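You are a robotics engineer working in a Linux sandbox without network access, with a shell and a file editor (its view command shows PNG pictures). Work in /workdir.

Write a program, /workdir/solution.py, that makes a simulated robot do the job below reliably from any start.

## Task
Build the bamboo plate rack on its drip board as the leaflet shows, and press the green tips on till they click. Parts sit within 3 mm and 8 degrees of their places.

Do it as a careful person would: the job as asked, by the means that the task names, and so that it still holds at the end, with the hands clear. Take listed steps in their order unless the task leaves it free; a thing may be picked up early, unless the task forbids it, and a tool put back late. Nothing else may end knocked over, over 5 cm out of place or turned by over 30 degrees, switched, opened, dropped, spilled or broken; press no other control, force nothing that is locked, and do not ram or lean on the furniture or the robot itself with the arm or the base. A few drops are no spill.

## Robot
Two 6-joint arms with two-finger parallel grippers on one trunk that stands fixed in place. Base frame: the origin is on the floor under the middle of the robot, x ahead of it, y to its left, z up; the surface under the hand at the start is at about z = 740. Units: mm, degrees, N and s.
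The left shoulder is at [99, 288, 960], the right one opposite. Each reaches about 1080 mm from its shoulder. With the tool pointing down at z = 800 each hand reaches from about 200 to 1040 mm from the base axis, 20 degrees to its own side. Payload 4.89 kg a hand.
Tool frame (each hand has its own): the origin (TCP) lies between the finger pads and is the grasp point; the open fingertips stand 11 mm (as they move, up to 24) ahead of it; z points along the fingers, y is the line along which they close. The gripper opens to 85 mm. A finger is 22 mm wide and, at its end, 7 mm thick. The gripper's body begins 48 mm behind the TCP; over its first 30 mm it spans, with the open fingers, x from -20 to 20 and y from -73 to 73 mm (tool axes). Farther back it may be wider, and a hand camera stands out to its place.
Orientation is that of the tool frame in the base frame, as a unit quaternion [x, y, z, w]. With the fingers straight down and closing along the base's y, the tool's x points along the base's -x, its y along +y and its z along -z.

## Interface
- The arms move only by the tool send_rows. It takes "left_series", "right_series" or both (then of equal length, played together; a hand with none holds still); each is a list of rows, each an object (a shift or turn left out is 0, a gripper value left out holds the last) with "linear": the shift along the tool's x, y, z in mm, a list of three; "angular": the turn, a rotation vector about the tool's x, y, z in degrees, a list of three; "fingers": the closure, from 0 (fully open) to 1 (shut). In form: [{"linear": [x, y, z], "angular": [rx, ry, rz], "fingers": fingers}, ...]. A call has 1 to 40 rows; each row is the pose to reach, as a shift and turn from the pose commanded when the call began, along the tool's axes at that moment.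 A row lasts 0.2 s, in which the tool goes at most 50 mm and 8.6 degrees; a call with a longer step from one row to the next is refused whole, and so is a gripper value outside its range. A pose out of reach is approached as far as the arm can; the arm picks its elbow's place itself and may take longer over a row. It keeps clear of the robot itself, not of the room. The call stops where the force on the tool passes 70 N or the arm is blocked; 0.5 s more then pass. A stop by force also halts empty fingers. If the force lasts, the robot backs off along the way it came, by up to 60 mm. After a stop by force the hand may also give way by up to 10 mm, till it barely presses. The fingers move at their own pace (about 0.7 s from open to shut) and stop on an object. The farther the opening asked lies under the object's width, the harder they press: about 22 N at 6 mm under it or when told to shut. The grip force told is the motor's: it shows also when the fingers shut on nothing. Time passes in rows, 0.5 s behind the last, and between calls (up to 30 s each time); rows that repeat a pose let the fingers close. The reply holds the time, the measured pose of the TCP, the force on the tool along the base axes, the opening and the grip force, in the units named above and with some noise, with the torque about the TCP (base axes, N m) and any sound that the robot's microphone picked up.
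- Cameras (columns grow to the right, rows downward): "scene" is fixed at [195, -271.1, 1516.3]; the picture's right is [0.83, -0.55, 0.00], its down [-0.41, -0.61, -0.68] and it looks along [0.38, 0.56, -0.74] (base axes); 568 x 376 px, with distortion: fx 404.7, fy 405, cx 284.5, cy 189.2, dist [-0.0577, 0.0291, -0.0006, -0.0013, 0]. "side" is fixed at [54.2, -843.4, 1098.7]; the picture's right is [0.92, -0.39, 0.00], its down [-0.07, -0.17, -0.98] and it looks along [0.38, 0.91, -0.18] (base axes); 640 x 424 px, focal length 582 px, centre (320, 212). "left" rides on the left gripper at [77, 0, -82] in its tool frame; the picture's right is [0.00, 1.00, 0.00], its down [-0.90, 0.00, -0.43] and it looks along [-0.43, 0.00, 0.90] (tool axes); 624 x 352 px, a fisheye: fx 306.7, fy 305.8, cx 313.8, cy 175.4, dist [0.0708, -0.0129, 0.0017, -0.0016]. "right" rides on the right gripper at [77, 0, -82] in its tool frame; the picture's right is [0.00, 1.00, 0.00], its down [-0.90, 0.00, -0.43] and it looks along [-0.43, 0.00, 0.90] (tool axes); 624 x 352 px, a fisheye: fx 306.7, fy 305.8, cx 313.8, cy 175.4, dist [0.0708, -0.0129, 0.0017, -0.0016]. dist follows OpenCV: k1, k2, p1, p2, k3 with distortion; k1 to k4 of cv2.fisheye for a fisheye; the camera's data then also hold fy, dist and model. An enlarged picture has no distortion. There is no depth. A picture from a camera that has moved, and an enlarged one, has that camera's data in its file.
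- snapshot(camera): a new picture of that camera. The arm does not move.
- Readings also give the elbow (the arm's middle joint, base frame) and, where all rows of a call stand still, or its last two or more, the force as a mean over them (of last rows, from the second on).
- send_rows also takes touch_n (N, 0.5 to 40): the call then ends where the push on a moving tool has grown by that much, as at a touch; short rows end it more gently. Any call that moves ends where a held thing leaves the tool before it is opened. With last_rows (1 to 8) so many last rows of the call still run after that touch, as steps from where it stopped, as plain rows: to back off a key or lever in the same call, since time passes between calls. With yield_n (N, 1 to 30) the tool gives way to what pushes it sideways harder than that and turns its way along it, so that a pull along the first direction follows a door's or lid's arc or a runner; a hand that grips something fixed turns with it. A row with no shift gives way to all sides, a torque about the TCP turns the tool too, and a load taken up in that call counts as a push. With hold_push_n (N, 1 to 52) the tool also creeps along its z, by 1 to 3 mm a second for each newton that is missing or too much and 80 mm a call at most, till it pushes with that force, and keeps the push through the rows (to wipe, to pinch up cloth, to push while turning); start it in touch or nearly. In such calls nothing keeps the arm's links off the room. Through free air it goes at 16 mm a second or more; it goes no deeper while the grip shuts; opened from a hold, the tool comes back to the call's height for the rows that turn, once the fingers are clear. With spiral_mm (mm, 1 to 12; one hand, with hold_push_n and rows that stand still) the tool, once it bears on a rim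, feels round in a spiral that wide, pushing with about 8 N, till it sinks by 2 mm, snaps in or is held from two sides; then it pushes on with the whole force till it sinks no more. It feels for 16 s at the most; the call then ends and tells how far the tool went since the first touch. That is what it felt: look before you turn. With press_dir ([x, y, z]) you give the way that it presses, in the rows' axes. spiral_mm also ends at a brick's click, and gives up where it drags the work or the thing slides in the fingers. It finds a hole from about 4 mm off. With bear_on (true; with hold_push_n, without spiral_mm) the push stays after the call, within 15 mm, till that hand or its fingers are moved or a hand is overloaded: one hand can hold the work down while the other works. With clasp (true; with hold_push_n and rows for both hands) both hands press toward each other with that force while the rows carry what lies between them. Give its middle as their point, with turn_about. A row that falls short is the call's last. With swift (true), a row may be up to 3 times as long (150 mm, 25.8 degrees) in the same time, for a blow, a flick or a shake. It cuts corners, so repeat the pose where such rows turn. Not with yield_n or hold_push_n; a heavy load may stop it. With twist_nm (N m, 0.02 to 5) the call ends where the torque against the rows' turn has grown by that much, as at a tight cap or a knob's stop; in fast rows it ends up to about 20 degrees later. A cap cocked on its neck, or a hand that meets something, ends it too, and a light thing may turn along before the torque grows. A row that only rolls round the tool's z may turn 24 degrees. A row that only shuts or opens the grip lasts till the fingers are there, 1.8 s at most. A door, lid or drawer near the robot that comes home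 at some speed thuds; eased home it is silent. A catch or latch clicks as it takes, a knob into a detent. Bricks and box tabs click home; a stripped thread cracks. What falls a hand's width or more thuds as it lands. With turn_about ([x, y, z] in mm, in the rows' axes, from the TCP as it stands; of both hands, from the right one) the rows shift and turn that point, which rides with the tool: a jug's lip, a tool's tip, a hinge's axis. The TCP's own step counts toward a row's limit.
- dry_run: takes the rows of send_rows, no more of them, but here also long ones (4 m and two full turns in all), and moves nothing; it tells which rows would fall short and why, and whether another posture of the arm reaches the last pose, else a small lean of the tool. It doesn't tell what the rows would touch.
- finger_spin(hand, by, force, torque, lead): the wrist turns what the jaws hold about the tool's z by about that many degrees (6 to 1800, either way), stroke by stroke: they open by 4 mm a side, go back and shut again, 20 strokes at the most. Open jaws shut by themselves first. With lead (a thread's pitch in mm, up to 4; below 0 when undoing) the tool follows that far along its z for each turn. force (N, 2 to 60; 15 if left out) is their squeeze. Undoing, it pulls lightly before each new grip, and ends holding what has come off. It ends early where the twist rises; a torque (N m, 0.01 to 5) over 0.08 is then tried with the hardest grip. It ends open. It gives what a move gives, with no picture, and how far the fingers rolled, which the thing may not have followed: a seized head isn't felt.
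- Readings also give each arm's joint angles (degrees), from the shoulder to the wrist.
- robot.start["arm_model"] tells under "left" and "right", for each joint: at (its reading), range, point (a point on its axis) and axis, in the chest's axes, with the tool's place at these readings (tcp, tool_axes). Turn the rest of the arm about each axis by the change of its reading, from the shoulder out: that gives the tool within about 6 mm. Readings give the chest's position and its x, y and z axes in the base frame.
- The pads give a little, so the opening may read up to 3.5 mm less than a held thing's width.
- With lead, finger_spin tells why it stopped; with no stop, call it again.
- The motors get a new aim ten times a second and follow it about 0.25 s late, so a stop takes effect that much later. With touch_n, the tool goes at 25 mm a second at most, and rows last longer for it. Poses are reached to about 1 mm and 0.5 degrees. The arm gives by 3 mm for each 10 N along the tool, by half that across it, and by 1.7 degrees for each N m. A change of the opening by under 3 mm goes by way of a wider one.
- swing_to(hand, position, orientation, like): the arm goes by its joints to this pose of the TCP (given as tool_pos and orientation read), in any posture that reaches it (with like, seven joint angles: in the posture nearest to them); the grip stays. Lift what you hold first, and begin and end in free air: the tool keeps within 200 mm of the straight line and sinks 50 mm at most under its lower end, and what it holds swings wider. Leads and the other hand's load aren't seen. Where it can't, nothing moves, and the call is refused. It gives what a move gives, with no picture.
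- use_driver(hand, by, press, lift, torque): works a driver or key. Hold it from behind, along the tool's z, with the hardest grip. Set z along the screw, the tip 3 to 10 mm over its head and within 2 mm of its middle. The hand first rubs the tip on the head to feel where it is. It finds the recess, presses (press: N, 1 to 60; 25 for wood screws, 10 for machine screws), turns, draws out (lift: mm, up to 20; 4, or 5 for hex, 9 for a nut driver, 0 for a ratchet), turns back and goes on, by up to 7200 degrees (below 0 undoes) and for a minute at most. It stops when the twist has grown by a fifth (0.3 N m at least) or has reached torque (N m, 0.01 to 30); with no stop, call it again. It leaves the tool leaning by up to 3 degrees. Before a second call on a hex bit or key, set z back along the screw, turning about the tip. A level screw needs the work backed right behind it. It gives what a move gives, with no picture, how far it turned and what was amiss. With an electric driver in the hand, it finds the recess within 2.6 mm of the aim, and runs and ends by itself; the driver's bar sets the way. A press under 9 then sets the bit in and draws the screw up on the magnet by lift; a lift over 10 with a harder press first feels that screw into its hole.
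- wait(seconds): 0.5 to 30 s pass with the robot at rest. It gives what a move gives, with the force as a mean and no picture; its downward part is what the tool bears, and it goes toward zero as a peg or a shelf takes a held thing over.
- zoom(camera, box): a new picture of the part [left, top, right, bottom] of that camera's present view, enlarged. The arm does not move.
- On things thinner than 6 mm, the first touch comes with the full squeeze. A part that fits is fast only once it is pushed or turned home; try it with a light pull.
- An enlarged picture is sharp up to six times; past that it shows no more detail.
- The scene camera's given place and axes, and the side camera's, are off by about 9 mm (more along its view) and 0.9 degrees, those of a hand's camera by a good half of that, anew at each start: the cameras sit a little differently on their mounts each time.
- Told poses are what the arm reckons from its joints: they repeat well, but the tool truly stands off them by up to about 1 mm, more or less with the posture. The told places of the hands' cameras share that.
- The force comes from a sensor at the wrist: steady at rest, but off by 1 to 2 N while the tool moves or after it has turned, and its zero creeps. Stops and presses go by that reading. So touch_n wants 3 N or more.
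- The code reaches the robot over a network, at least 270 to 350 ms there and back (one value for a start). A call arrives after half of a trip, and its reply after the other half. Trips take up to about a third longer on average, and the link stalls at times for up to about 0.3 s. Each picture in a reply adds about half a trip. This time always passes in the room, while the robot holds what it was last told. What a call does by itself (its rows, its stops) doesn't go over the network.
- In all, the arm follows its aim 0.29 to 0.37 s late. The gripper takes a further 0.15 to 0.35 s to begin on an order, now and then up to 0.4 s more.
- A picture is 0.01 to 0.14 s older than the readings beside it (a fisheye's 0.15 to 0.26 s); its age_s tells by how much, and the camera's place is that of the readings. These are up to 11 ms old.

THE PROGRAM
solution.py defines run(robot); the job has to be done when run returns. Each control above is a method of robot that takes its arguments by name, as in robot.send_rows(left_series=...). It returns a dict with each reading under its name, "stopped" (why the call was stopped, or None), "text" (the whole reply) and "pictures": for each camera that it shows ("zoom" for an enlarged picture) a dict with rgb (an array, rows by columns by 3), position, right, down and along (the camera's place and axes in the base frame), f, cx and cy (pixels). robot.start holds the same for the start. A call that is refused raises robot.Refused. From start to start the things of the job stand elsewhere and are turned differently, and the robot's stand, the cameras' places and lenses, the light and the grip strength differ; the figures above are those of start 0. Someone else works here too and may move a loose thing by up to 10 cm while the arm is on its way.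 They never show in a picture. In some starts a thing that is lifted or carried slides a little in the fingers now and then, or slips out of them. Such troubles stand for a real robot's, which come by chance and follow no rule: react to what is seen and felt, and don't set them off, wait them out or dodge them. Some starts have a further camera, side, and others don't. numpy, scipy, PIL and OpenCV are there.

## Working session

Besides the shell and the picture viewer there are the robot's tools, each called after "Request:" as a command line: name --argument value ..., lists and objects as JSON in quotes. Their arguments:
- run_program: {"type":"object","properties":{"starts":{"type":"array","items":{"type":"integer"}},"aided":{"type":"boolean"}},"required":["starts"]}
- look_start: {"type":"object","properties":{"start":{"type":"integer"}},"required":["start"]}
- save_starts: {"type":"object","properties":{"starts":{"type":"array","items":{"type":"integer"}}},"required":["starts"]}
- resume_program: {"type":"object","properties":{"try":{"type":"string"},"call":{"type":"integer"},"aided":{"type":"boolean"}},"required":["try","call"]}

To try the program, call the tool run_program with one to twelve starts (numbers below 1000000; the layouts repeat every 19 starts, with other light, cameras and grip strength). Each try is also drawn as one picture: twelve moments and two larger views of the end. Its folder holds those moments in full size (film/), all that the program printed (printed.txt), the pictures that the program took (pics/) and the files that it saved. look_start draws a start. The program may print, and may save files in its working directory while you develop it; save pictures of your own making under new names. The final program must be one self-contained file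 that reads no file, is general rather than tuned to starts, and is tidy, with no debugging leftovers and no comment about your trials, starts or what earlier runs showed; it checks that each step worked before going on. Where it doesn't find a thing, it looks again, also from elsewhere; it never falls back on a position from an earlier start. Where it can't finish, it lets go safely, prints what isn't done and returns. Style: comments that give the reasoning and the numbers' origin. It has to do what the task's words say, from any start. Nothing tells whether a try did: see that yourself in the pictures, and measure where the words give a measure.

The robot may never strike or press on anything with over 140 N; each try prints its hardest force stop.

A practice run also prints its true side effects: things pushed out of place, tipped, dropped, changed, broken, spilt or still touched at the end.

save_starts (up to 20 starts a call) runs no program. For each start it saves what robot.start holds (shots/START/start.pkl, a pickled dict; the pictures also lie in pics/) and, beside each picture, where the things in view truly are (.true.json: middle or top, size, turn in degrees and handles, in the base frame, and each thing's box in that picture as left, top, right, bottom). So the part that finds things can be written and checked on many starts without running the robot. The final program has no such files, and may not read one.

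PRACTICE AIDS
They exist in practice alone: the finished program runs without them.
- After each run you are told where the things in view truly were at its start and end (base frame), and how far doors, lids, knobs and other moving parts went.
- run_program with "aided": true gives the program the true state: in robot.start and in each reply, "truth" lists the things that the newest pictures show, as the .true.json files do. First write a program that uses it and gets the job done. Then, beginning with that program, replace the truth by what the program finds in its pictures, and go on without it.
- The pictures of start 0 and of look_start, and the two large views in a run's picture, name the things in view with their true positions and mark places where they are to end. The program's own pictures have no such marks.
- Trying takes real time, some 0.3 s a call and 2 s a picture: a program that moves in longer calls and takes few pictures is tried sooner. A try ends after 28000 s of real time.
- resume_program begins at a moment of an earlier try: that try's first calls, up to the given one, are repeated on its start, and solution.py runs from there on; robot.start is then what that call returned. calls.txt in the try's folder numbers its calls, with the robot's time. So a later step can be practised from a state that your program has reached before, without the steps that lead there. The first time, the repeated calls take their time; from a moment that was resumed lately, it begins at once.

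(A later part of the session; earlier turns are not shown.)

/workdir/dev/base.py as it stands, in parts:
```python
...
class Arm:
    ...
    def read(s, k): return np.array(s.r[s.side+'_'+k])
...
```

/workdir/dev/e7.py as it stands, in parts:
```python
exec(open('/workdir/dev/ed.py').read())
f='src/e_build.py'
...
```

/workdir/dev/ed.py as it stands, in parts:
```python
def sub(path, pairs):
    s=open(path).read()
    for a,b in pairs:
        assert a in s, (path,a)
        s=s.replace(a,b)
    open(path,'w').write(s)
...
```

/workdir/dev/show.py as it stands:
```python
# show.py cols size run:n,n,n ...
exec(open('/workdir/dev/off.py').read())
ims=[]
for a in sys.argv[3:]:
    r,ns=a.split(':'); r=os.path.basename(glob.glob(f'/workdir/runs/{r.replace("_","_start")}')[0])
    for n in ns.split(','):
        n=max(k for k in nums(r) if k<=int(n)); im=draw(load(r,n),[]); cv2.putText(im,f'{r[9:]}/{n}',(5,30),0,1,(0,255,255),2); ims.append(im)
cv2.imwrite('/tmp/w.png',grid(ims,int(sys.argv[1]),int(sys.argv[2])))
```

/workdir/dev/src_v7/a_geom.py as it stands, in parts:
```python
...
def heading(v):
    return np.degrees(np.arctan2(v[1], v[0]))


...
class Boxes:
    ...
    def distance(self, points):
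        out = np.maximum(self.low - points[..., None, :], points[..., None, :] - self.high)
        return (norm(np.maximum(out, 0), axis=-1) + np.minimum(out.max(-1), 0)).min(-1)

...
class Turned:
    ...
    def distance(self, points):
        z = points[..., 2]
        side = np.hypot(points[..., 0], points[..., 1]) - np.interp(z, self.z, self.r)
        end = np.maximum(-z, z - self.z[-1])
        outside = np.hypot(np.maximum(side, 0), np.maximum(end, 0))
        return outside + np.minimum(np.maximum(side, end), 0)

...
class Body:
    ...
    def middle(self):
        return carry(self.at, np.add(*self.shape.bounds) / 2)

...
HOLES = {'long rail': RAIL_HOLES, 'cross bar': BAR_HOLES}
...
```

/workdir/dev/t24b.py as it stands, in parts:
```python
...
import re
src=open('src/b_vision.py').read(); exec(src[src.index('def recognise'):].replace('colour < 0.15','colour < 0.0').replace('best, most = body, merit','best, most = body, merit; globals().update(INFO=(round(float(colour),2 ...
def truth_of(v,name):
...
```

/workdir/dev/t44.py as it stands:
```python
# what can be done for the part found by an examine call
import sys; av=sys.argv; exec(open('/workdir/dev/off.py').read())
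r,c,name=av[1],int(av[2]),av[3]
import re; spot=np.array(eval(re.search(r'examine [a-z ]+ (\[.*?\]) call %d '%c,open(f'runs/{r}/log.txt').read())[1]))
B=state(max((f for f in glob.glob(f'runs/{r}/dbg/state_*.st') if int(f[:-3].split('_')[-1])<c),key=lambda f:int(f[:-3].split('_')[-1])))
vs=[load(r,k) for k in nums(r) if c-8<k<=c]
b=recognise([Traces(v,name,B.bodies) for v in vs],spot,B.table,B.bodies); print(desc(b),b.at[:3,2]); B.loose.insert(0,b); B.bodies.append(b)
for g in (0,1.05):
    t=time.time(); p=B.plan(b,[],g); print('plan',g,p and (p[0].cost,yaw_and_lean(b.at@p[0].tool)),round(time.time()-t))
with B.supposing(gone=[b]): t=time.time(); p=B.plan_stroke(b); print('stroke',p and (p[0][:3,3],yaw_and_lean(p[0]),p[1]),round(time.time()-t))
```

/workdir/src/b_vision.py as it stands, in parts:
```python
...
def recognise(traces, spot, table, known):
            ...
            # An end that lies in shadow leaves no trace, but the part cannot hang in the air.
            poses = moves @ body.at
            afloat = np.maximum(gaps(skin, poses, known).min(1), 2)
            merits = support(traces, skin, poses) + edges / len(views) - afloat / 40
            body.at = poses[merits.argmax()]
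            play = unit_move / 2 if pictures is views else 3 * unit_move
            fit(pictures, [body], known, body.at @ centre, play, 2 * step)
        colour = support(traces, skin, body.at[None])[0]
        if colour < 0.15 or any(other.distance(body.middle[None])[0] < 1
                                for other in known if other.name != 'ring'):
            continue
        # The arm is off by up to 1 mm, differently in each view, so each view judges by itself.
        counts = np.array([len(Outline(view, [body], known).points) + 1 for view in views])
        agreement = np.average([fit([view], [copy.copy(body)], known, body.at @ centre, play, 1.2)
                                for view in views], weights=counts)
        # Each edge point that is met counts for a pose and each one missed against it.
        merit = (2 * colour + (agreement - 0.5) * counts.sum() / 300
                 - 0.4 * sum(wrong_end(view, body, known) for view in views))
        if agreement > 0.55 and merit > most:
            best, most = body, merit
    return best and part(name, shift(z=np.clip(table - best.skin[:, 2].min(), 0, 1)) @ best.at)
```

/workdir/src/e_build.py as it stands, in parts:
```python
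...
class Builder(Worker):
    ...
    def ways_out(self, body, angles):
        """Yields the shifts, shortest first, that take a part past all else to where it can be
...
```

```bash
cd /workdir && sed -n 1,345p src/e_build.py
```

```text
# ---------------------------------------------------------------- gripping

# Where the pads may hold a part: a point and the closing axis in the part's frame, the width there,
# how much wider the fingers come, and how far under the point they may reach.
Hold = collections.namedtuple('Hold', 'point axis width spare depth cost')
# tool is the hand's pose in the part's frame; turn spins a round part to suit the hand.
Grasp = collections.namedtuple('Grasp', 'tool turn width opening cost firm')
MAKESHIFT = 30         # a hold of this cost only serves to bring a part to a better place
AMPLE = 8.0            # room to spare beyond this is no better
GRACE = 1.5            # no part lies or is held quite as planned; that may use up so much of the margins


def round_holds(body):
    # The cost of each height: best is a grip with the whole length of the pads.
    width, spare, depth, costs = {'short peg': (12, 12, 16, {54: 0, 63: 7, 45: 20}),
                                  'tall peg': (12, 12, 13, {92: 0, 104: 7, 70: 20}),
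                                  'tip': (17, 14, 7, {8: 0}),
                                  'spoon pot': (56, 18, 16, {66: 0, 45: 20, 20: MAKESHIFT})}[body.name]
    up, length = body.at[2, :3], body.shape.z[-1]
    lying = abs(up[2]) < 0.9
    if lying and body.name in TENON:
        costs |= {z: MAKESHIFT + abs(z - length / 2) / 8
                  for z in np.arange(TENON[body.name] + 6, length - 9, 10) + 0.5}
    axes = [unit(np.cross(Z, up))] if lying else [carry(spin(Z, a), X) for a in range(0, 180, 15)]
    holds = []
    for (z, cost), axis in itertools.product(costs.items(), axes):
        holds += [Hold(z * Z, axis, width, spare, depth, cost),
                  Hold(z * Z, axis, width, 6, depth, cost + 8)]
        # Close beside something the hand has to lean sideways, and grips only just under the waist.
        holds += [Hold(z * Z, carry(spin(Z, roll), axis), width, 5, 1 + width / 10,
                       2 * MAKESHIFT + cost + abs(roll)) for roll in (-15, -8, 0, 8, 15) if lying]
    if lying and length <= OPEN - 5:       # from end to end
        holds.append(Hold(length / 2 * Z, Z, length, 5, depth, MAKESHIFT + 10))
    if lying and body.name == 'tip':       # askew, it turns in the closing fingers
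        holds += [Hold(8 * Z, carry(spin(up, a), axes[0]), 19, spare, depth, 2 * MAKESHIFT + more)
                  for a in range(15, 180, 15) for spare, more in ((10, 0), (5, 8))]
    return holds


def beam_holds(body):
    half, _, top = body.shape.bounds[1]
    holds = []
    for x in (0, -20, 20, half - 10, 10 - half, *((-50, 50) if body.name == 'long rail' else ())):
        cost = abs(x) / 2 if abs(x) <= 20 else MAKESHIFT + abs(x) / 4
        holds += [Hold((x, 0, 10), Y, 18, spare, 8, cost + more) for spare, more in ((20, 0), (9, 8))]
        holds.append(Hold((x, 0, top / 2), Z, top, 14, 8, MAKESHIFT + cost))
        # Along the wall the hand has to lean sideways; the beam then rolls a little in the grip.
        holds += [Hold((x, 0, 10), carry(spin(X, roll), axis), 21, 10, 1, 2 * MAKESHIFT + cost + abs(roll))
                  for axis in (Y, Z) for roll in (-20, -10, 10, 20)]
    if body.name == 'cross bar' and body.at[2, 2] > 0.9:
        # Lengthwise, with the fingers in the notches: the hand can then lean away from the wall.
        holds.append(Hold((0, 0, 16), X, 65.4, 6, 4.5, 10))
        holds += [Hold((x, 0, 16), X, 13.7, 6, 4.5, MAKESHIFT + 20) for x in (-58.15, 58.15)]
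    return holds


def grasps_of(body):
    """All ways to grip a part as it lies."""
    grasps = []
    for hold in beam_holds(body) if body.name in HOLES else round_holds(body):
        point, axis = carry(body.at, hold.point), body.at[:3, :3] @ hold.axis
        if abs(axis[2]) > 0.5:
            continue
        # The fingertips stay 2.5 mm above the part's underside, and so above what it lies on.
        below = np.arange(0, hold.depth + 2.6, 0.5)
        depth = below[body.distance(point - np.outer(below, Z)) < 0.1].max() - 2.5
        level = hold.axis if abs(body.at[2, 2]) >= 0.9 else np.cross(Z, body.at[2, :3])
        turn = spin(Z, 0 if body.name in HOLES else 90 - heading(level))
        for side, pitch in itertools.product((axis, -axis), (0, 10, 20, 30, 38, 45, 52, 60)):
            ahead = unit(np.cross(Z, side))
            frame = pose(point)
            frame[:3, :3] = np.c_[ahead, side, np.cross(ahead, side)]
            # A pad, 22 wide, leans on its lower corner; its cut at the point's level is centred.
            p = np.radians(max(pitch, 0.01))
            corner = (depth * np.tan(p) - min(depth / np.tan(p), 22 / np.cos(p) - depth * np.tan(p))) / 2
            # Drawn back, the other corner stays off what is beside a tip, and off the table when
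            # a part is turned over.
            backs = (0, 10) if pitch == 45 else (0, 7) if pitch == 60 or body.name == 'tip' else (0,)
            for sign, back in itertools.product((1, -1), backs):
                tool = (frame @ shift(sign * (corner - back), 0, depth) @ spin(Y, sign * pitch)
                        @ shift(sign * 11, 0, -fingertip(hold.width)))
                # Leaning one way brings the camera over the part, the other way down beside it.
                cost = hold.cost + pitch * (0.3 if sign > 0 else 0.45) + 2 * back
                grasps.append(Grasp(inv(body.at) @ tool, turn, hold.width, hold.width + hold.spare, cost,
                                    hold.cost < MAKESHIFT and not back))
    return grasps


# ---------------------------------------------------------------- building

class Seat(collections.namedtuple('Seat', 'name guides locate depth')):
    """A part's place: locate() gives its pose from those of the guides that it is set on, and it
    meets them depth mm above that."""

    def poses(self):
        """All the poses in which the part looks the same."""
        return [self.locate() @ spin(Z, a) for a in range(0, 360, 180 if self.name in HOLES else 15)]

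    def filled(self):
        return part(self.name, self.locate())

    def holds(self, body, slack=2.0):
        off = inv(self.locate()) @ body.at
        return (body.name == self.name and norm(off[:3, 3]) < slack
                and angle_between(off[:3, 2], Z) < 2.5 * slack
                and (body.name not in HOLES or abs(off[1, 0]) < slack / 70))


def bar_seat(pins):
    return Seat('cross bar', pins, lambda: pins[0].at @ shift(y=17) @ spin(Z, 90), 9)


def rail_seat(bars, x):
    def locate():
        a, b = (carry(bar.at, x * X) for bar in bars)
        return pose((a + b) / 2, heading(b - a) * Z)
    return Seat('long rail', bars, locate, 20)


def peg_seat(name, base, place):
    return Seat(name, [base], lambda: base.at @ place, TENON[name])


def peg_seats(rails):
    """Short pegs go in the three middle holes of each rail, tall ones at the corners."""
    return [peg_seat(name, rail, pose(hole - TENON[name] * Z))
            for name, holes in (('short peg', RAIL_HOLES[1:4]), ('tall peg', RAIL_HOLES[::4]))
            for rail in rails for hole in holes]


def tip_seats(bodies):
    return [Seat('tip', [peg], lambda peg=peg: pose(carry(peg.at, 120 * Z)), 8)
            for peg in named('tall peg', bodies)]


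# How closely a part is aimed (mm, degrees) and how far aside it is tried after a miss. Chamfers
# lead pins and tenons in from 1.4 mm off and the ring has 0.6 mm to spare, a half-lap just 0.3 mm.
AIMS = {'cross bar': (0.5, 0.4, 1.2), 'long rail': (0.25, 0.13, 0.4), 'short peg': (0.45, 9, 1),
        'tall peg': (0.45, 9, 1), 'tip': (0.45, 9, 1), 'spoon pot': (0.3, 9, 0.7)}


class GiveUp(Exception):
    """The job cannot be finished."""


class Builder(Worker):
    """Picks parts up and sets them into the rack."""

    def __init__(self, robot):
        super().__init__(robot)
        self.failed = []       # poses of the tool in which a grasp or a push went wrong
        self.as_picked = None  # the tool's pose in the frame of the held part when it was gripped
        self.errands = []      # the tries that are left for the held part: its seat and a widening
        self.in_doubt = []     # groups of bodies that may have been moved

    def room_for(self, tool, gap, grace=0.0):
        """Room to spare for the hand as it comes straight down to a pose; negative if none."""
        if angle_between(tool[:3, 2], -Z) > 62 + grace or self.planner.clearance(tool, gap) < -grace:
            return -1.0
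        return min(AMPLE, *(self.planner.clearance(shift(z=up) @ tool, gap) + grace
                            for up in (7, 25, 50)))

    def room_at(self, body, grasp, grace=0.0):
        """Room to spare for a grasp of a part, which is not itself among the bodies."""
        tool = body.at @ grasp.tool
        room = self.room_for(tool, grasp.opening, grace)
        hand = carry(tool, hand_skin(round(grasp.opening))[:, :3])
        clear = room >= 0 and all(body.distance(hand + up * Z).min() >= 1 for up in (0, 8, 16, 24))
        return room if clear else -1.0

    def within_reach(self, body, gone=(), added=(), room=0.0):
        """Whether a part could be gripped if some bodies were gone and others were there."""
        with self.supposing([body, *gone], added):
            return any(self.room_at(body, grasp) > room for grasp in grasps_of(body))

    def failures(self, tool):
        return sum(norm(tool[:3, 3] - failed[:3, 3]) < 8 and norm(turn_of(tool @ inv(failed))) < 25
                   for failed in self.failed)

    def wrist_travel(self, start, goal):
        postures = [self.planner.linkage.posture(tool) for tool in (start, goal)]
        return abs(postures[0][0] - postures[1][0]) / 40 if all(postures) else 10.0

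    def best_place(self, places, grasp, start):
        """Of the poses in which a part may be put, the best for this grasp, and its merit."""
        best, places = (None, -np.inf), [at @ grasp.turn for at in places]
        for cost, k in sorted((self.wrist_travel(start, at @ grasp.tool), k) for k, at in enumerate(places)):
            if AMPLE - cost <= best[1]:
                break
            room = self.room_for(places[k] @ grasp.tool, grasp.opening, GRACE if self.held else 0.0)
            if room >= 0 and room - cost > best[1]:
                best = places[k], room - cost
        return best

    def clear_spots(self):
        """The clearest spots of the table, the best first."""
        spots = carry(self.mat, list(itertools.product(range(-270, -40, 15), range(-200, 130, 15), [12])))
        room = np.min([body.distance(spots, 115.0) for body in self.bodies[1:]], axis=0)
        merit = room - norm(spots - carry(self.mat, (-130, 0, 0)), axis=1) / 20
        for _ in range(4):
            spot = spots[np.argmax(merit)]
            merit[norm(spots - spot, axis=1) < 70] = -np.inf
            yield np.r_[spot[:2], self.table]

    def spare_places(self, name):
        """Lists of poses at a clear spot from which a part can be taken on, nearest to upright first."""
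        ranks = resting_poses(name)
        # A quarter turn from upright, a part has to be gripped aslant from its top to be righted.
        slant = 30 if name in TENON else 45
        for rank, spot in itertools.product(ranks, self.clear_spots()):
            places = []
            for k, rest in enumerate(rank):
                settled = ranks[0][k % 2] if name in TENON else rest
                onward = [grasp for grasp in grasps_of(part(name, settled)) if grasp.firm and (
                    abs(settled[2, 0]) < 0.99 or abs(angle_between(grasp.tool[:3, 2], -Z) - slant) < 0.1)]
                for frame in (pose(spot, turn * Z) for turn in range(0, 360, 20)):
                    body = part(name, frame @ settled)
                    if (all(other.distance(body.skin).min() > 8 for other in self.bodies[1:])
                            and any(self.room_at(body, grasp) >= 0 for grasp in onward)):
                        places.append(frame @ rest)
            yield places

    def plan(self, body, seated, grace):
        """A grasp and where it takes the part: to one of the seated poses (None) if any grasp can,
        else to a spare place, where it lies clear or better turned. None if it cannot be gripped."""
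        def cost(grasp):
            tool = body.at @ grasp.tool
            return grasp.cost + self.wrist_travel(self.arm.aim, tool) + 15 * self.failures(tool)

        @functools.cache
        def room_at_part(k):
            return self.room_at(body, grasps[k], grace)

        grasps = grasps_of(body)
        if body.name in HOLES and body.at[2, 2] < 0.9:     # those of an upright beam may fit it too
            grasps += grasps_of(part(body.name, np.eye(4)))
        ranking = sorted((cost(grasp), k) for k, grasp in enumerate(grasps))
        with self.supposing(gone=[body]):
            for places in filter(None, itertools.chain([seated], self.spare_places(body.name))):
                best, most = None, -np.inf
                for price, k in ranking:
                    if 2 * AMPLE - price < most + 3:
                        break
                    if ((grasps[k].firm or places is not seated)
                            and room_at_part(k) >= max(0, most + 2 + price - AMPLE)):
                        place, merit = self.best_place(places, grasps[k], body.at @ grasps[k].tool)
                        if merit + room_at_part(k) - price > most:
                            best, most = (grasps[k], place), merit + room_at_part(k) - price
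                if best:
                    return best[0], None if places is seated else best[1]
        return None

    @contextlib.contextmanager
    def supposing(self, gone=(), added=()):
        """For a while, plans as if some bodies were gone and others were there."""
        present = list(self.bodies)
        self.bodies[:] = [body for body in (*present, *added) if body not in gone]
        try:
            yield
        finally:
            self.bodies[:] = present

    def ways_out(self, body, angles):
        """Yields the shifts, shortest first, that take a part past all else to where it can be
        gripped with room to spare."""
        # Only what stands beside the part is in its way, not what it lies on.
        waist = body.skin[body.skin[:, 2] > body.middle[2] - 1]
        room = [min(3, other.distance(waist).min() - 0.5) for other in self.bodies]
        ways = [carry(spin(Z, angle), X) for angle in angles]
        for far in range(6, 170, 6):
            ways = [way for way in ways if all(other.distance(waist + far * way).min() > least
                                               for other, least in zip(self.bodies, room))]
            for way in ways if far % 18 == 0 else ():
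                moved = part(body.name, pose(far * way) @ body.at)
                if self.in_work_area(moved.middle) and self.within_reach(moved, room=6):
                    yield far * way

    def plan_stroke(self, body):
        """The pose of the shut fingers behind a part or on it, their stroke and the part's shift."""
        rolls = body.name not in HOLES and abs(body.at[2, 2]) < 0.9
        axis, skin = unit(body.at[:3, 2 if rolls else 0] * (1, 1, 0)), body.skin
        angles = np.arange(0, 360, 90 if rolls or body.name in HOLES else 30)
        for way in self.ways_out(body, heading(axis) + angles):
            ahead = unit(way)
            rear = skin[skin @ ahead < (skin @ ahead).min() + 8]
            behind = body.middle + (((rear - body.middle) @ ahead).min() - 15) * ahead
            behind[2] = rear[:, 2].min() + 4
            # A beam is high and flat enough to be pushed with just a corner of the fingers.
            ups, most = ((0, 8), 11) if body.name in HOLES else ((0,), 9)
            touches = [(behind + aside * np.cross(Z, ahead) + up * Z, way + 8 * ahead, way)
                       for aside in (0, -6, 6, -most, most) for up in ups]
            if rolls and abs(axis @ ahead) < 0.1:
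                # Rolled from above, it goes half as far as the hand, till it is out from under the tips.
                touches += [(body.middle + body.shape.r.max() * Z + lead * ahead, (26 - 2 * lead) * ahead,
                             (9 - lead) * ahead) for lead in (-5, 0, 4, 7)]
            for (point, stroke, moved), pitch, turn in itertools.product(
                    touches, (0, -5, 5, -15, 15, -30, 30, -45, 45), (0, 180, 90, -90)):
                tool = (pose(point + 11 * abs(np.sin(np.radians(pitch))) * Z)
                        @ attitude(heading(way) + turn) @ spin(Y, pitch) @ shift(z=-fingertip(0)))
                if not self.failures(tool) and all(self.room_for(pose(k * stroke + 2 * Z) @ tool, 0) >= 0
                                                   for k in np.linspace(0, 1, 7)):
                    return tool, stroke, moved
        return None

    def push_out(self, body):
        """Where the hand has no room to grip a part, its fingertips push or roll it into the open;
        False if there is no room for that either."""
        with self.supposing(gone=[body]):
            plan = self.plan_stroke(body)
        if plan is None:
            return False
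        tool, stroke, way = plan
        self.failed.append(tool)       # should the part stay where it is, another stroke is tried
        rise = self.rise(body, tool)
        self.go(shift(z=rise) @ tool, 0)
        self.arm.slide(-(rise + 2) * Z, 12, touch_n=4)
        if self.arm.aim[2, 3] < tool[2, 3] + 4:
            self.arm.slide(stroke - 0.5 * Z, 20, rest=3, touch_n=10)
            body.at = pose(way) @ body.at
        self.arm.slide(15 * Z, 30)
        self.mislay(body)
        return True

    def pick(self, body, grasp):
        arm = self.arm
        tool = body.at @ grasp.tool
        # A last look from close by, for the part may have been moved since it was seen. So may the
        # block, and till then the fingers stay above its tall pegs.
        rise = self.rise(body, tool) + (28 if body in named('short peg', self.stock) else 0)
        self.go(shift(z=rise) @ tool, grasp.opening)
        before, view = body.at, self.look_at(body)
        if not self.confirm(view, body):
            body.at = before
            if body in self.stock and self.relocate(self.stock) and norm((body.at - before)[:3, 3]) > 3:
                raise Mishap('the peg block has been moved')
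            self.lose(body, f'the {body.name} is not where it was')
        if wrong_end(view, body, self.others(body)):
            body.at = body.at @ pose(body.shape.z[-1] * Z, 180 * X)
            raise Mishap(f'the {body.name} lies the other way round')
        tool = body.at @ grasp.tool
        with self.supposing(gone=[body]):
            if self.room_at(body, grasp, GRACE) < 0:
                raise Mishap(f'the {body.name} needs another grasp')
```

```bash
cd /workdir && sed -n 345,690p src/e_build.py
```

```text
                raise Mishap(f'the {body.name} needs another grasp')
        self.failed.append(tool)
        must(arm.play(self.planner.line(arm.aim, shift(z=rise - 14) @ tool, 100)))
        if arm.slide((14 - rise) * Z, 25, touch_n=5):
            if arm.measured[2, 3] > tool[2, 3] + 2.5:
                self.lose(body, f'the fingers met something at the {body.name}')
            arm.slide(2 * Z)
        arm.grip(0)
        if not -4 < arm.gap - grasp.width < (2.5 if grasp.firm else 6):
            arm.grip(grasp.opening)
            self.lose(body, f'the fingers missed the {body.name}')
        self.failed.pop()
        self.forget(body)
        # The closing fingers centre the part between them.
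        off = carry(inv(tool), arm.measured[:3, 3])
        self.held, self.as_picked = body, grasp.tool @ shift(off[0], 0, off[2])
        self.grasp = grasp._replace(tool=self.as_picked)
        must(arm.slide(30 * Z, 60))

    @staticmethod
    def rise(body, tool):
        """How far the hand has to rise from a part till its fingertips are 25 mm above it."""
        tips = carry(tool, 24 * Z)
        near = body.skin[norm((body.skin - tips)[:, :2], axis=1) < 45]
        return max(near[:, 2].max(initial=0) - tips[2], 15) + 25

    def confirm(self, view, body):
        """Fits a loose part anew; False if it is not within a few mm of where it was."""
        twist = 3 if body.name in HOLES or abs(body.at[2, 2]) < 0.9 else 0
        merit = fit_on_table(view, [body], self.others(body), 1.5, 4, twist)
        # A part that has fallen may lie higher or more tilted than it seemed from afar.
        if 0.3 < merit < 0.75 and angle_between(body.at[:3, 2], Z) > 0.1:
            merit = fit([view], [body], self.others(body), pose(body.middle, turn_of(body.at)),
                        millimetre_moves(body.shape), 1.5)
        return merit > 0.5

    def measure_held(self, view):
        """Finds how the held part sits in the fingers; False if it sits in no way that can be told."""
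        body = part(self.held.name, view.tool @ inv(self.as_picked))
        if not fit_in_fingers(view, body, self.bodies):
            return False
        self.held, self.grasp = body, self.grasp._replace(tool=inv(body.at) @ view.tool)
        return True

    def hover(self, seat, place):
        """A pose near the seat from which the camera sees past the held part to the guides."""
        wood = [body for body in self.bodies if body.name in WOODEN]
        best, most = None, -np.inf
        for up, x, y in itertools.product((20, 45, 130), (0, -30, -70), (0, -24, 24, -40, 40)):
            merit = 0.8 - up / 400 - np.hypot(x, y) / 250
            tool = place @ self.grasp.tool
            tool = shift(*(tool[:2, :2] @ (x, y)), seat.depth + up) @ tool
            if merit <= most or self.planner.clearance(tool, self.arm.gap, self.load()) < 3:
                continue
            eye, held = (tool @ self.mount)[:3, 3], part(seat.name, tool @ inv(self.grasp.tool))
            marks = np.vstack([guide.edges(eye)[:, :3] for guide in seat.guides])
            marks = marks[part(seat.name, place).distance(marks) < 30]
            hand = Body('hand', hand_shape(self.arm.gap), tool)
            seen = in_sight(marks, eye, [hand, held, *set(self.bodies) - set(seat.guides)])
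            merit -= max(0.8 - seen.mean(), 0)
            if seat.name in TENON:         # a peg's foot shows poorly with wood behind it
                foot = carry(held.at, np.vstack([circle(z * Z, 9, 12)[:, :3] for z in (0, 20)]))
                merit -= 0.5 * (1 - in_sight(foot + 140 * unit(foot - eye), eye, wood).mean())
            if merit > most:
                best, most = tool, merit
        if best is None:
            raise Mishap(f'there is no room over the place of the {seat.name}')
        return best

    def line_up(self, seat, group):
        """Measures the held part and its guides in one picture, so that the errors of the camera
        and the arm drop out; gives the tool's pose for the part at home."""
        place, _ = self.best_place(seat.poses(), self.grasp, self.arm.aim)
        if place is None:
            raise Mishap(f'the {seat.name} cannot be set in as it is held')
        turn = inv(seat.locate()) @ place
        self.go(self.hover(seat, place))
        foot = part(seat.name, place).skin
        view = self.look_over(np.vstack([foot[foot[:, 2] < place[2, 3] + 25], self.held.skin]), 20)
        if not (self.measure_held(view) or self.measure_held(self.look_over(self.held.skin, 60))):
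            self.errands = []
            raise Mishap(f'the {seat.name} hangs askew in the fingers')
        merit = self.track(group, view, place)
        merits = {guide: self.refit(view, guide) for guide in seat.guides
                  if guide.name in SHAPES and Outline(view, [guide], self.others(guide)).usable}
        if min(merits.values(), default=merit) < 0.45:
            # First the whole group is looked for; if that has not helped, the guide has come out.
            self.in_doubt = [group]
            if merits and not self.errands:
                self.mislay(min(merits, key=merits.get))
            raise Mishap(f'the place of the {seat.name} was not where it had been')
        home = seat.locate() @ turn @ self.grasp.tool
        if self.room_for(home, self.grasp.opening, 2 * GRACE) < 0:
            raise Mishap(f'the {seat.name} has shifted in the fingers')
        return home

    def track(self, group, view, near):
        """The board and the block lie loose, so all that stands on them may have slid a little."""
        firm = [body for body in group if body.name in HOLES or body.name not in SHAPES]
        frame, others, before = pose(near[:3, 3]), self.others(*firm), firm[0].at
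        if Outline(view, firm, others).agreement() < 0.45:
            moves = grid_of_moves(frame, span(4, 0.7), span(4, 0.7), [0], [0], [0], span(1, 0.5))
            search([view], firm, others, moves, 0.7)
        merit = fit([view], firm, others, frame, (1, 1, 0, 0, 0, 0.2), 1.2)
        if merit < 0.45:
            move_bodies(firm, before @ inv(firm[0].at))
        move_bodies([body for body in group if body not in firm], firm[0].at @ inv(before))
        return merit

    def refit(self, view, body):
        """Fits a built-in part within its play: a peg can lean, the others can lie a little aside."""
        others, leans, before = self.others(body), body.name in TENON, body.at
        if Outline(view, [body], others).agreement() < 0.6:
            aside, lean = span(0 if leans else 3, 0.5), span(2.5 if leans else 0, 0.25)
            search([view], [body], others, grid_of_moves(body.at, aside, aside, [0], lean, lean, [0]), 0.5)
        play = (0.3, 0.3, 0, 1, 1, 0) if leans else (1, 1, 0, 0, 0, 0.2)
        merit = fit([view], [body], others, body.at, play, 1.2)
        if merit < 0.45:
            body.at = before
        return merit

    def feel_home(self, seat, home, widening):
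        """Lowers the part until it bears. Stopped high, it stands on a rim, and is lifted and tried
        a little aside; rubbing it about would drag the loose board along."""
        arm = self.arm
        slack, twist_slack, step = AIMS[seat.name]
        above = shift(z=seat.depth + 3) @ home
        self.go(shift(z=8) @ above)
        # A single picture is least sure along the tool's x, so that way is tried first.
        level = spin(Z, yaw_and_lean(home)[0])
        for x, y in ((0, 0), (0, 0), (1, 0), (-1, 0), (0, 1), (0, -1), (2, 0), (-2, 0)):
            aside = widening * step * carry(level, (x, y, 0))
            arm.settle(pose(aside) @ above, inv(self.grasp.tool)[:3, 3], slack, twist_slack)
            touched = arm.slide(-(seat.depth + 10) * Z, 9, touch_n=7)
            short = arm.measured[2, 3] - home[2, 3]
            if seat.name == 'tip':
                for force in (12, 20):
                    if not arm.heard_snap and touched and short < 5.5 and self.holding():
                        arm.slide(-12 * Z, 6, touch_n=force)
                if arm.heard_snap:
                    return
            elif touched and abs(short) < 3 and self.holding():
                return
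            if not self.holding():
                raise Mishap(f'the {seat.name} slipped from the fingers')
            must(arm.slide((above[2, 3] - arm.aim[2, 3]) * Z, 60))
            if short < 5:      # no rim is as low as this: the part has slid in the fingers
                break
        raise Mishap(f'the {seat.name} did not go home')

    def set_in(self, seat, widening):
        groups = [self.rack] if seat.guides[0] in self.rack else [self.stock, self.loose]
        self.feel_home(seat, self.line_up(seat, groups[0]), widening)
        body = self.let_go(seat.locate(), groups)
        view = self.look_at(body)
        self.track(groups[0], view, body.at)
        if (self.refit(view, body) < 0.35 and body.name != 'tip'       # a tip's snap is proof enough
                and self.refit(self.look_down(body.middle, 150), body) < 0.35):
            self.lose(body, f'the {body.name} does not show in its place')

    def let_go(self, at, groups):
        body, self.held = part(self.held.name, at), None
        self.arm.grip(self.grasp.opening)
        for group in (self.bodies, *groups):
            group.append(body)
        self.arm.slide(self.rise(body, self.arm.aim) * Z, 100)
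        return body

    def put_down(self, place):
        self.go(shift(z=40) @ place @ self.grasp.tool)
        if place[2, 2] < 0.9:
            # On an end or a round side it has to be set down truly level, or it topples or rolls.
            planned = self.grasp
            self.measure_held(self.look_at(self.held))
            if self.room_for(place @ self.grasp.tool, planned.opening, 2 * GRACE) < 0:
                self.grasp = planned
            self.go(shift(z=40) @ place @ self.grasp.tool)
        self.arm.slide(-47 * Z, 12, touch_n=4)
        body = self.let_go(place, [])
        self.loose.insert(0, body)
        if 0.1 < abs(place[2, 2]) < 0.9:       # let go aslant, it falls over
            self.mislay(body)

    def put_aside(self):
        """Lays the held part on the table, whichever way up the grasp allows."""
        for places in self.spare_places(self.held.name):
            place, _ = self.best_place(places, self.grasp, self.arm.aim)
            if place is not None:
                return self.put_down(place)
        raise Mishap(f'there is no place to put the {self.held.name} down')

    def holding(self):
        return self.held is not None and self.arm.gap > min(self.grasp.width - 5, 12)

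    def recover(self, mishap):
        """Lifts the hand clear after a mishap, and takes note if the part has fallen."""
        print(f'Trying again: {mishap}')
        stopped = self.arm.reply['stopped']
        self.arm.wait()
        self.arm.aim = self.arm.measured
        if self.held and not self.holding():
            self.lost.append(part(self.held.name, self.arm.aim @ inv(self.grasp.tool)))
            self.held = None
        elif stopped:          # the hand has met something where nothing should be
            self.in_doubt = [self.rack, self.stock]
        if self.planner.linkage.posture(shift(z=30) @ self.arm.aim):
            self.arm.slide(30 * Z, 60)

    def find_lost(self):
        while self.lost:
            body = self.lost.pop()
            self.hunt(body.name, [body.middle])

    def lift(self, body, seat, grace=0.0):
        """Picks a part up for a seat. With no seat, or no grasp that suits it, the part is brought
        to a better place. False if it cannot be gripped."""
        plan = self.plan(body, seat.poses() if seat else [], grace)
        if plan is None:
            return False
        grasp, place = plan
        self.errands = [(seat, widening) for widening in (1, 1.4, 1.8) if place is None]
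        self.pick(body, grasp)
        if place is not None:
            self.put_down(place)
        return True

    def spare_hole(self, name):
        """The seat in the block that is farthest from the pegs still there; None but for a peg."""
        seats = [peg_seat(name, self.stock[0], place) for kind, place in IN_BLOCK if kind == name]
        return max(seats, default=None, key=lambda seat: min(
            (norm((peg.at - seat.locate())[:2, 3]) for peg in self.stock[1:]), default=0))

    def make_way(self, body):
        """Takes away one of the parts that keep the hand from a part; False if that is of no use.
        A peg can be drawn out of the rack again until it has its tip, and waits in the block."""
        capped = [seat.guides[0] for seat in tip_seats(self.rack) if self.is_filled(seat)]
        gone = [other for other in self.loose + self.rack if other not in (body, *capped, *self.stock)
                and (other in self.loose or other.name in TENON)]
        if not self.within_reach(body, gone, room=3):
            return False
        for other in sorted(gone, key=lambda other: -norm(other.middle - body.middle)):
            if self.within_reach(body, set(gone) - {other}, room=3):
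                gone.remove(other)
        return any(self.lift(other, self.spare_hole(other.name)) for other in gone)

    def fetch(self, bodies, seat):
        """Picks up one of the parts, or does something toward that; False if nothing can be done."""
        return (any(self.lift(body, seat if body.name == seat.name else None, grace)
                    for grace in (0, 0.7 * GRACE) for body in bodies)
                or self.make_way(bodies[0]) or self.push_out(bodies[0]))

    def shut_in(self):
        """The loose parts that the pegs, once they all stand, would keep the hand from."""
        pegs = [seat.filled() for seat in peg_seats(named('long rail', self.rack))]
        pegs += [seat.filled() for seat in tip_seats(pegs)]
        return [body for body in self.loose if body not in self.stock
                and not self.within_reach(body, self.stock[1:], pegs, 3)]

    def is_filled(self, seat):
        return any(seat.holds(body, 15) for body in self.rack)

    def seats(self):
        """Yields the seats in the leaflet's order. Each rests on parts that come before it, so
        the list holds only up to the first empty one."""
        pins = named('pin', self.rack)
        yield from (bar_seat(pins[:2]), bar_seat(pins[2:]))
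        # The far side first, so that the hand need not reach over what it has built.
        yield from sorted((rail_seat(named('cross bar', self.rack), x) for x in (-42, 42)),
                          key=lambda seat: -seat.locate()[0, 3])
        yield from peg_seats(named('long rail', self.rack))
        yield from tip_seats(self.rack)
        ring, = named('ring', self.rack)
        yield Seat('spoon pot', [ring], lambda: ring.at, 9)

    def advance(self, seat):
        """Takes the next step toward filling a seat."""
        while self.in_doubt:
            self.relocate(self.in_doubt.pop())
        if self.held is None:
            self.find_lost()
            if not named(seat.name, self.loose):
                self.hunt(seat.name)
            bodies = named(seat.name, self.loose)
            if not bodies:
                raise GiveUp(f'no {seat.name} is to be found')
            # What went missing at its seat may turn out to be in it; a tip, though, has to click.
            if seat.holds(bodies[0]) and seat.name != 'tip':
                self.loose.remove(bodies[0])
                self.rack.append(bodies[0])
                return
            urgent = [] if seat.name in HOLES else self.shut_in()
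            if not (any(self.fetch([body], seat) for body in urgent) or self.fetch(bodies, seat)):
                self.lose(bodies[0], f'the {seat.name} is out of the reach of the fingers')
        if self.held and self.errands:
            self.set_in(*self.errands.pop(0))
        elif self.held:
            self.put_aside()       # this grasp has had its tries: the part is to be taken afresh

    def build(self):
        steps = collections.Counter()
        while seat := next(itertools.filterfalse(self.is_filled, self.seats()), None):
            steps[len(self.rack)] += 1
            if steps[len(self.rack)] > 20:
                raise GiveUp(f'a {seat.name} could not be set in')
            try:
                self.advance(seat)
            except Mishap as mishap:
                self.recover(mishap)

    def withdraw(self):
        """Lets go of what is still held, and takes the hand up and away from the work."""
        if self.held is not None:
            try:
                self.put_aside()
            except Mishap:
                self.arm.slide(-250 * Z, 25, touch_n=4)
                self.arm.grip(self.grasp.opening)
                self.held = None
                self.arm.slide(60 * Z)
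        with contextlib.suppress(Mishap):
            self.go(pose((*AT_EASE, self.table + 330)) @ DOWN, OPEN)


def run(robot):
    # The right hand is not needed, and waits out of the left one's way.
    right = Arm(robot, 'right')
    right.slide(np.array([450, -450, 1080]) - right.aim[:3, 3], 230)
    builder = Builder(robot)
    try:
        builder.get_bearings()
        builder.survey()
        builder.build()
    except (GiveUp, Mishap) as reason:
        print(f'Stopped: {reason}')
    builder.withdraw()
    built = collections.Counter(body.name for body in builder.rack)
    left = [f'{count - built[name]} x {name}' for name, count in COUNTS.items() if built[name] < count]
    print('Not set in: ' + ', '.join(left) if left else 'The rack is built.')
```

```bash
sleep 420; cd /workdir; pgrep -f t24b | wc -l; cat /tmp/reg/a.txt /tmp/reg/b.txt | sed -E 's/^([0-9]+ [0-9]+) .*(False|t[0-9.]+\)) ->/\1 \2 ->/; s/\(\[[^]]*\], /(/; s/\([-0-9.,]+\|[-0-9.]+ /(/' | paste - - | cut -c1-190
```

```text
2
125 392 t47.8) -> spoon pot(t47.8) (48, 1.4) (0.74, 0.86) 27s	127 311 False -> None (0, None) None 5s
127 320 t90.7) -> tall peg(t90.7) (90, 0.2) (0.72, 0.92) 4s	127 426 t152.4) -> tip(t152.5) None (0.45, 0.87) 14s
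127 442 t152.2) -> tip(t152.2) None (0.51, 0.86) 14s	127 773 False -> None None None 9s
127 794 False -> None None None 0s	127 824 False -> None None None 9s
127 853 t89.9) -> spoon pot(t89.9) (90, 0.7) (0.86, 0.81) 21s	130 118 t1.1) -> long rail(t1.1) (0, 0.8) (0.89, 0.96) 41s
130 176 t89.9) -> short peg(t89.9) (90, 1.1) (0.73, 0.86) 4s	130 261 t89.9) -> short peg(t89.9) (90, 1.2) (0.7, 0.82) 4s
130 538 t90.3) -> tall peg(t90.3) (90, 0.4) (0.92, 0.9) 4s	130 636 t155.8) -> tip(t155.8) None (0.81, 0.84) 14s
130 747 t0.2) -> tip(t0.2) None (0.9, 0.97) 12s	133 74 t0.1) -> cross bar(t0.1) (0, 1.1) (0.27, 0.94) 28s
133 283 t81.8) -> tall peg(t81.8) (82, 1.3) (0.63, 0.89) 4s	133 392 t0.1) -> tip(t0.1) None (0.74, 0.96) 12s
133 435 t1.0) -> tip(t1.1) None (0.82, 0.94) 11s	133 521 t100.8) -> spoon pot(t100.7) (101, 1.4) (0.84, 0.85) 25s
136 128 t52.0) -> long rail(t52.0) (52, 1.3) (0.57, 0.99) 48s	136 153 t52.0) -> long rail(t52.0) (52, 0.6) (0.58, 0.99) 57s
136 1039 t90.4) -> tip(t90.4) None (0.65, 0.76) 20s	139 72 t0.6) -> cross bar(t0.7) (0, 1.6) (0.31, 0.95) 40s
139 183 t90.4) -> short peg(t90.4) (90, 1.4) (0.54, 0.89) 7s	139 199 t89.8) -> short peg(t89.8) (90, 1.8) (0.24, 0.79) 5s
139 271 t90.0) -> short peg(t90.0) (90, 1.6) (0.75, 0.9) 5s	139 312 t90.5) -> short peg(t90.5) (90, 1.3) (0.46, 0.92) 5s
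139 373 t66.7) -> short peg(t66.7) (67, 1.0) (0.32, 0.89) 6s	139 521 t18.0) -> tip(t18.1) None (0.72, 0.9) 18s
140 177 t90.0) -> short peg(t90.0) (90, 0.9) (0.42, 0.89) 6s	140 265 False -> short peg(t2.5) (0, 2.2) (0.09, 0.86) 6s
140 277 False -> short peg(t2.3) (0, 2.0) (0.09, 0.89) 5s	140 301 False -> short peg(t0.3) (0, 1.0) (0.11, 0.91) 5s
140 337 False -> short peg(t178.2) (0, 0.7) (0.16, 0.56) 7s	140 422 False -> short peg(t0.0) (0, 0.9) (0.04, 0.93) 6s
140 521 t107.8) -> tall peg(t107.7) (108, 0.8) (0.59, 0.89) 6s	142 145 t89.9) -> short peg(t89.9) (90, 0.5) (0.44, 0.87) 6s
142 327 t80.3) -> tall peg(t80.3) (80, 0.7) (0.63, 0.81) 7s	142 382 t80.2) -> tall peg(t80.2) (80, 0.4) (0.43, 0.79) 7s
142 445 t89.9) -> tip(t90.0) None (0.82, 0.81) 14s	142 588 t0.1) -> tip(t0.1) None (0.59, 0.94) 15s
142 628 t0.1) -> spoon pot(t0.1) (0, 0.8) (0.92, 0.91) 36s	142 650 t89.7) -> spoon pot(t89.7) (90, 0.5) (0.66, 0.77) 30s
001 235 t121.5) -> short peg(t121.6) None (0.37, 0.93) 8s	001 257 t117.9) -> short peg(t117.9) None (0.37, 0.93) 7s
001 368 t106.5) -> tall peg(t106.4) None (0.44, 0.89) 9s	001 382 t106.2) -> tall peg(t106.2) None (0.44, 0.89) 8s
003 93 t0.2) -> cross bar(t0.2) None (0.7, 0.96) 39s	003 135 t0.1) -> long rail(t2.9) None (0.58, 0.93) 47s
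004 236 t90.0) -> short peg(t90.1) None (0.47, 0.82) 7s	004 250 t89.9) -> short peg(t90.0) None (0.48, 0.87) 7s
015 57 t0.0) -> cross bar(t0.0) None (0.83, 0.92) 41s	015 129 t1.6) -> long rail(t2.1) None (0.77, 0.94) 47s
034 115 t1.7) -> long rail(t1.7) None (0.86, 0.96) 49s	001 258 t94.8) -> tall peg(t94.8) None (0.8, 0.91) 6s
002 114 t0.0) -> long rail(t0.0) None (0.75, 0.96) 42s	004 219 t89.7) -> short peg(t89.7) None (0.85, 0.87) 4s
004 413 t0.1) -> tip(t0.2) None (0.85, 0.92) 16s	004 427 t0.3) -> tip(t0.3) None (0.84, 0.93) 16s
172 79 t89.9) -> cross bar(t89.9) (90, 0.6) (0.94, 0.81) 31s	172 124 t0.6) -> cross bar(t0.6) (0, 0.6) (0.85, 0.92) 26s
172 172 t38.0) -> long rail(t38.0) (38, 1.1) (0.57, 0.86) 37s	172 220 t2.3) -> long rail(t2.2) (0, 1.2) (0.85, 0.86) 40s
173 63 t0.1) -> cross bar(t0.1) (0, 1.1) (0.73, 0.95) 29s	173 108 t30.5) -> cross bar(t30.5) (31, 1.0) (0.62, 0.98) 29s
173 149 t3.1) -> long rail(t3.1) (0, 1.3) (0.76, 0.98) 34s	173 193 t0.9) -> long rail(t0.9) (0, 1.1) (0.8, 0.98) 34s
175 93 t90.1) -> cross bar(t90.1) (90, 1.1) (0.89, 0.83) 32s	175 151 t5.3) -> long rail(t5.3) (5, 0.6) (0.67, 0.98) 45s
175 168 t0.1) -> long rail(t0.1) (0, 0.3) (0.82, 0.96) 52s	177 66 t0.1) -> cross bar(t0.1) (0, 0.6) (0.77, 0.93) 38s
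177 108 t0.0) -> cross bar(t0.1) (0, 0.4) (0.3, 0.96) 45s	177 160 t5.6) -> long rail(t5.6) (0, 1.2) (0.36, 0.98) 56s
179 63 t0.5) -> cross bar(t0.5) (0, 0.9) (0.79, 0.94) 36s	181 62 t9.9) -> cross bar(t10.0) (10, 0.4) (0.58, 0.95) 40s
181 103 t89.9) -> cross bar(t89.9) (90, 0.3) (0.8, 0.74) 50s	183 79 t0.2) -> cross bar(t0.2) (0, 1.1) (0.25, 0.9) 44s
183 143 t94.7) -> long rail(t89.8) (90, 1.1) (0.73, 0.73) 55s	183 160 t90.1) -> long rail(t85.4) (90, 1.1) (0.65, 0.67) 54s
185 89 t84.1) -> cross bar(t82.1) (90, 0.9) (0.52, 0.85) 41s	185 107 t81.5) -> cross bar(t81.4) (90, 1.5) (0.6, 0.71) 43s
185 254 t44.4) -> long rail(t44.4) (45, 0.4) (0.91, 0.99) 49s	187 71 t90.2) -> cross bar(t90.2) (90, 0.5) (0.51, 0.89) 39s
```

```bash
cd /workdir && export OMP_NUM_THREADS=1 && python3 - <<'E'
exec(open('dev/ed.py').read())
sub('src/b_vision.py',[
('''        if colour < 0.15 or any(other.distance(body.middle[None])[0] < 1
                                for other in known if other.name != 'ring'):
''','''        if colour < 0 or any(other.distance(body.middle[None])[0] < 1
                             for other in known if other.name != 'ring'):
'''),
("if agreement > 0.55 and merit > most:","if agreement > max(0.55, 0.8 - colour) and merit > most:")])
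E
python3 dev/show.py 3 420 024_2130:170,173,176; tail -n +25 /tmp/reg/b.txt | cut -c1-170
```

```text
(no output)
```

View /tmp/w.png

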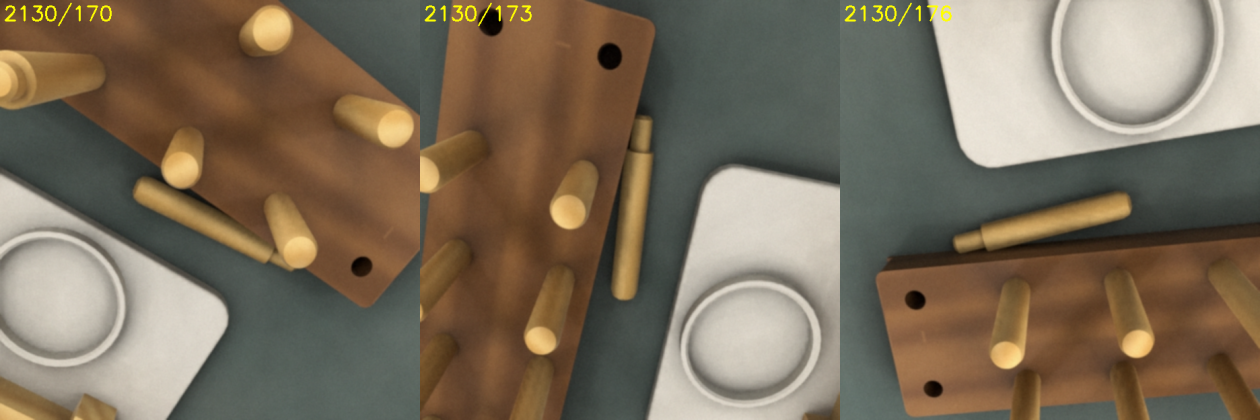

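```bash
cd /workdir && export OMP_NUM_THREADS=1 && python3 - <<'E'
exec(open('dev/ed.py').read())
sub('src/e_build.py',[
('''        angles = np.arange(0, 360, 90 if rolls or body.name in HOLES else 30)
        for way in self.ways_out(body, heading(axis) + angles):
''','''        # A lying part goes lengthwise or crosswise, or slides along what it meets at a slant.
        angles = (0, 90, 180, 270, -12, 12, 168, 192) if rolls or body.name in HOLES else range(0, 360, 30)
        for way in self.ways_out(body, heading(axis) + np.array(angles)):
''')])
E
time python3 dev/t44.py 024_start2130 176 'short peg'; cat dev/mock6.py | head -60
```

```text
short peg(611.0,64.1,746.5|160.4 t89.9) [1.   0.08 0.  ]
plan 0 None 27
plan 1.05 None 22
stroke (array([706.95,  78.21, 770.56]), (np.float64(-97.28027884041455), array([-29.76,   3.8 ,   0.  ])), array([-61.5 ,   7.86,   0.  ])) 53
# the two real cases of run 022
import sys; sys.argv=sys.argv[:1]; exec(open('/workdir/dev/mock2.py').read())
for r,n in (('022_start2004',236),('022_start2001',368)):
    f=sorted(glob.glob(f'runs/{r}/dbg/state_*.st'))[-1]; B=state(f); vs=[load(r,k) for k in nums(r) if n-8<k<=n]
    name='short peg' if '2004' in r else 'tall peg'
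    B.forget([b for b in B.stock if b.name==name and all(norm(b.middle-o.middle)>5 for o in vs[0].bodies)][0])
    spot=np.array([722.4,310.9,754.6] if '2004' in r else [726.1,271.8,755.3])
    Stub,Outline=Outline,RealOutline
    b=recognise([Traces(v,name,B.bodies) for v in vs],spot,B.table,B.bodies); print(desc(b)); B.loose.insert(0,b); B.bodies.append(b)
    Outline=Stub; mock(B); t=time.time(); B.build(); print(len(B.rack),time.time()-t)
real	1m54.697s
user	1m32.260s
sys	0m0.525s
```

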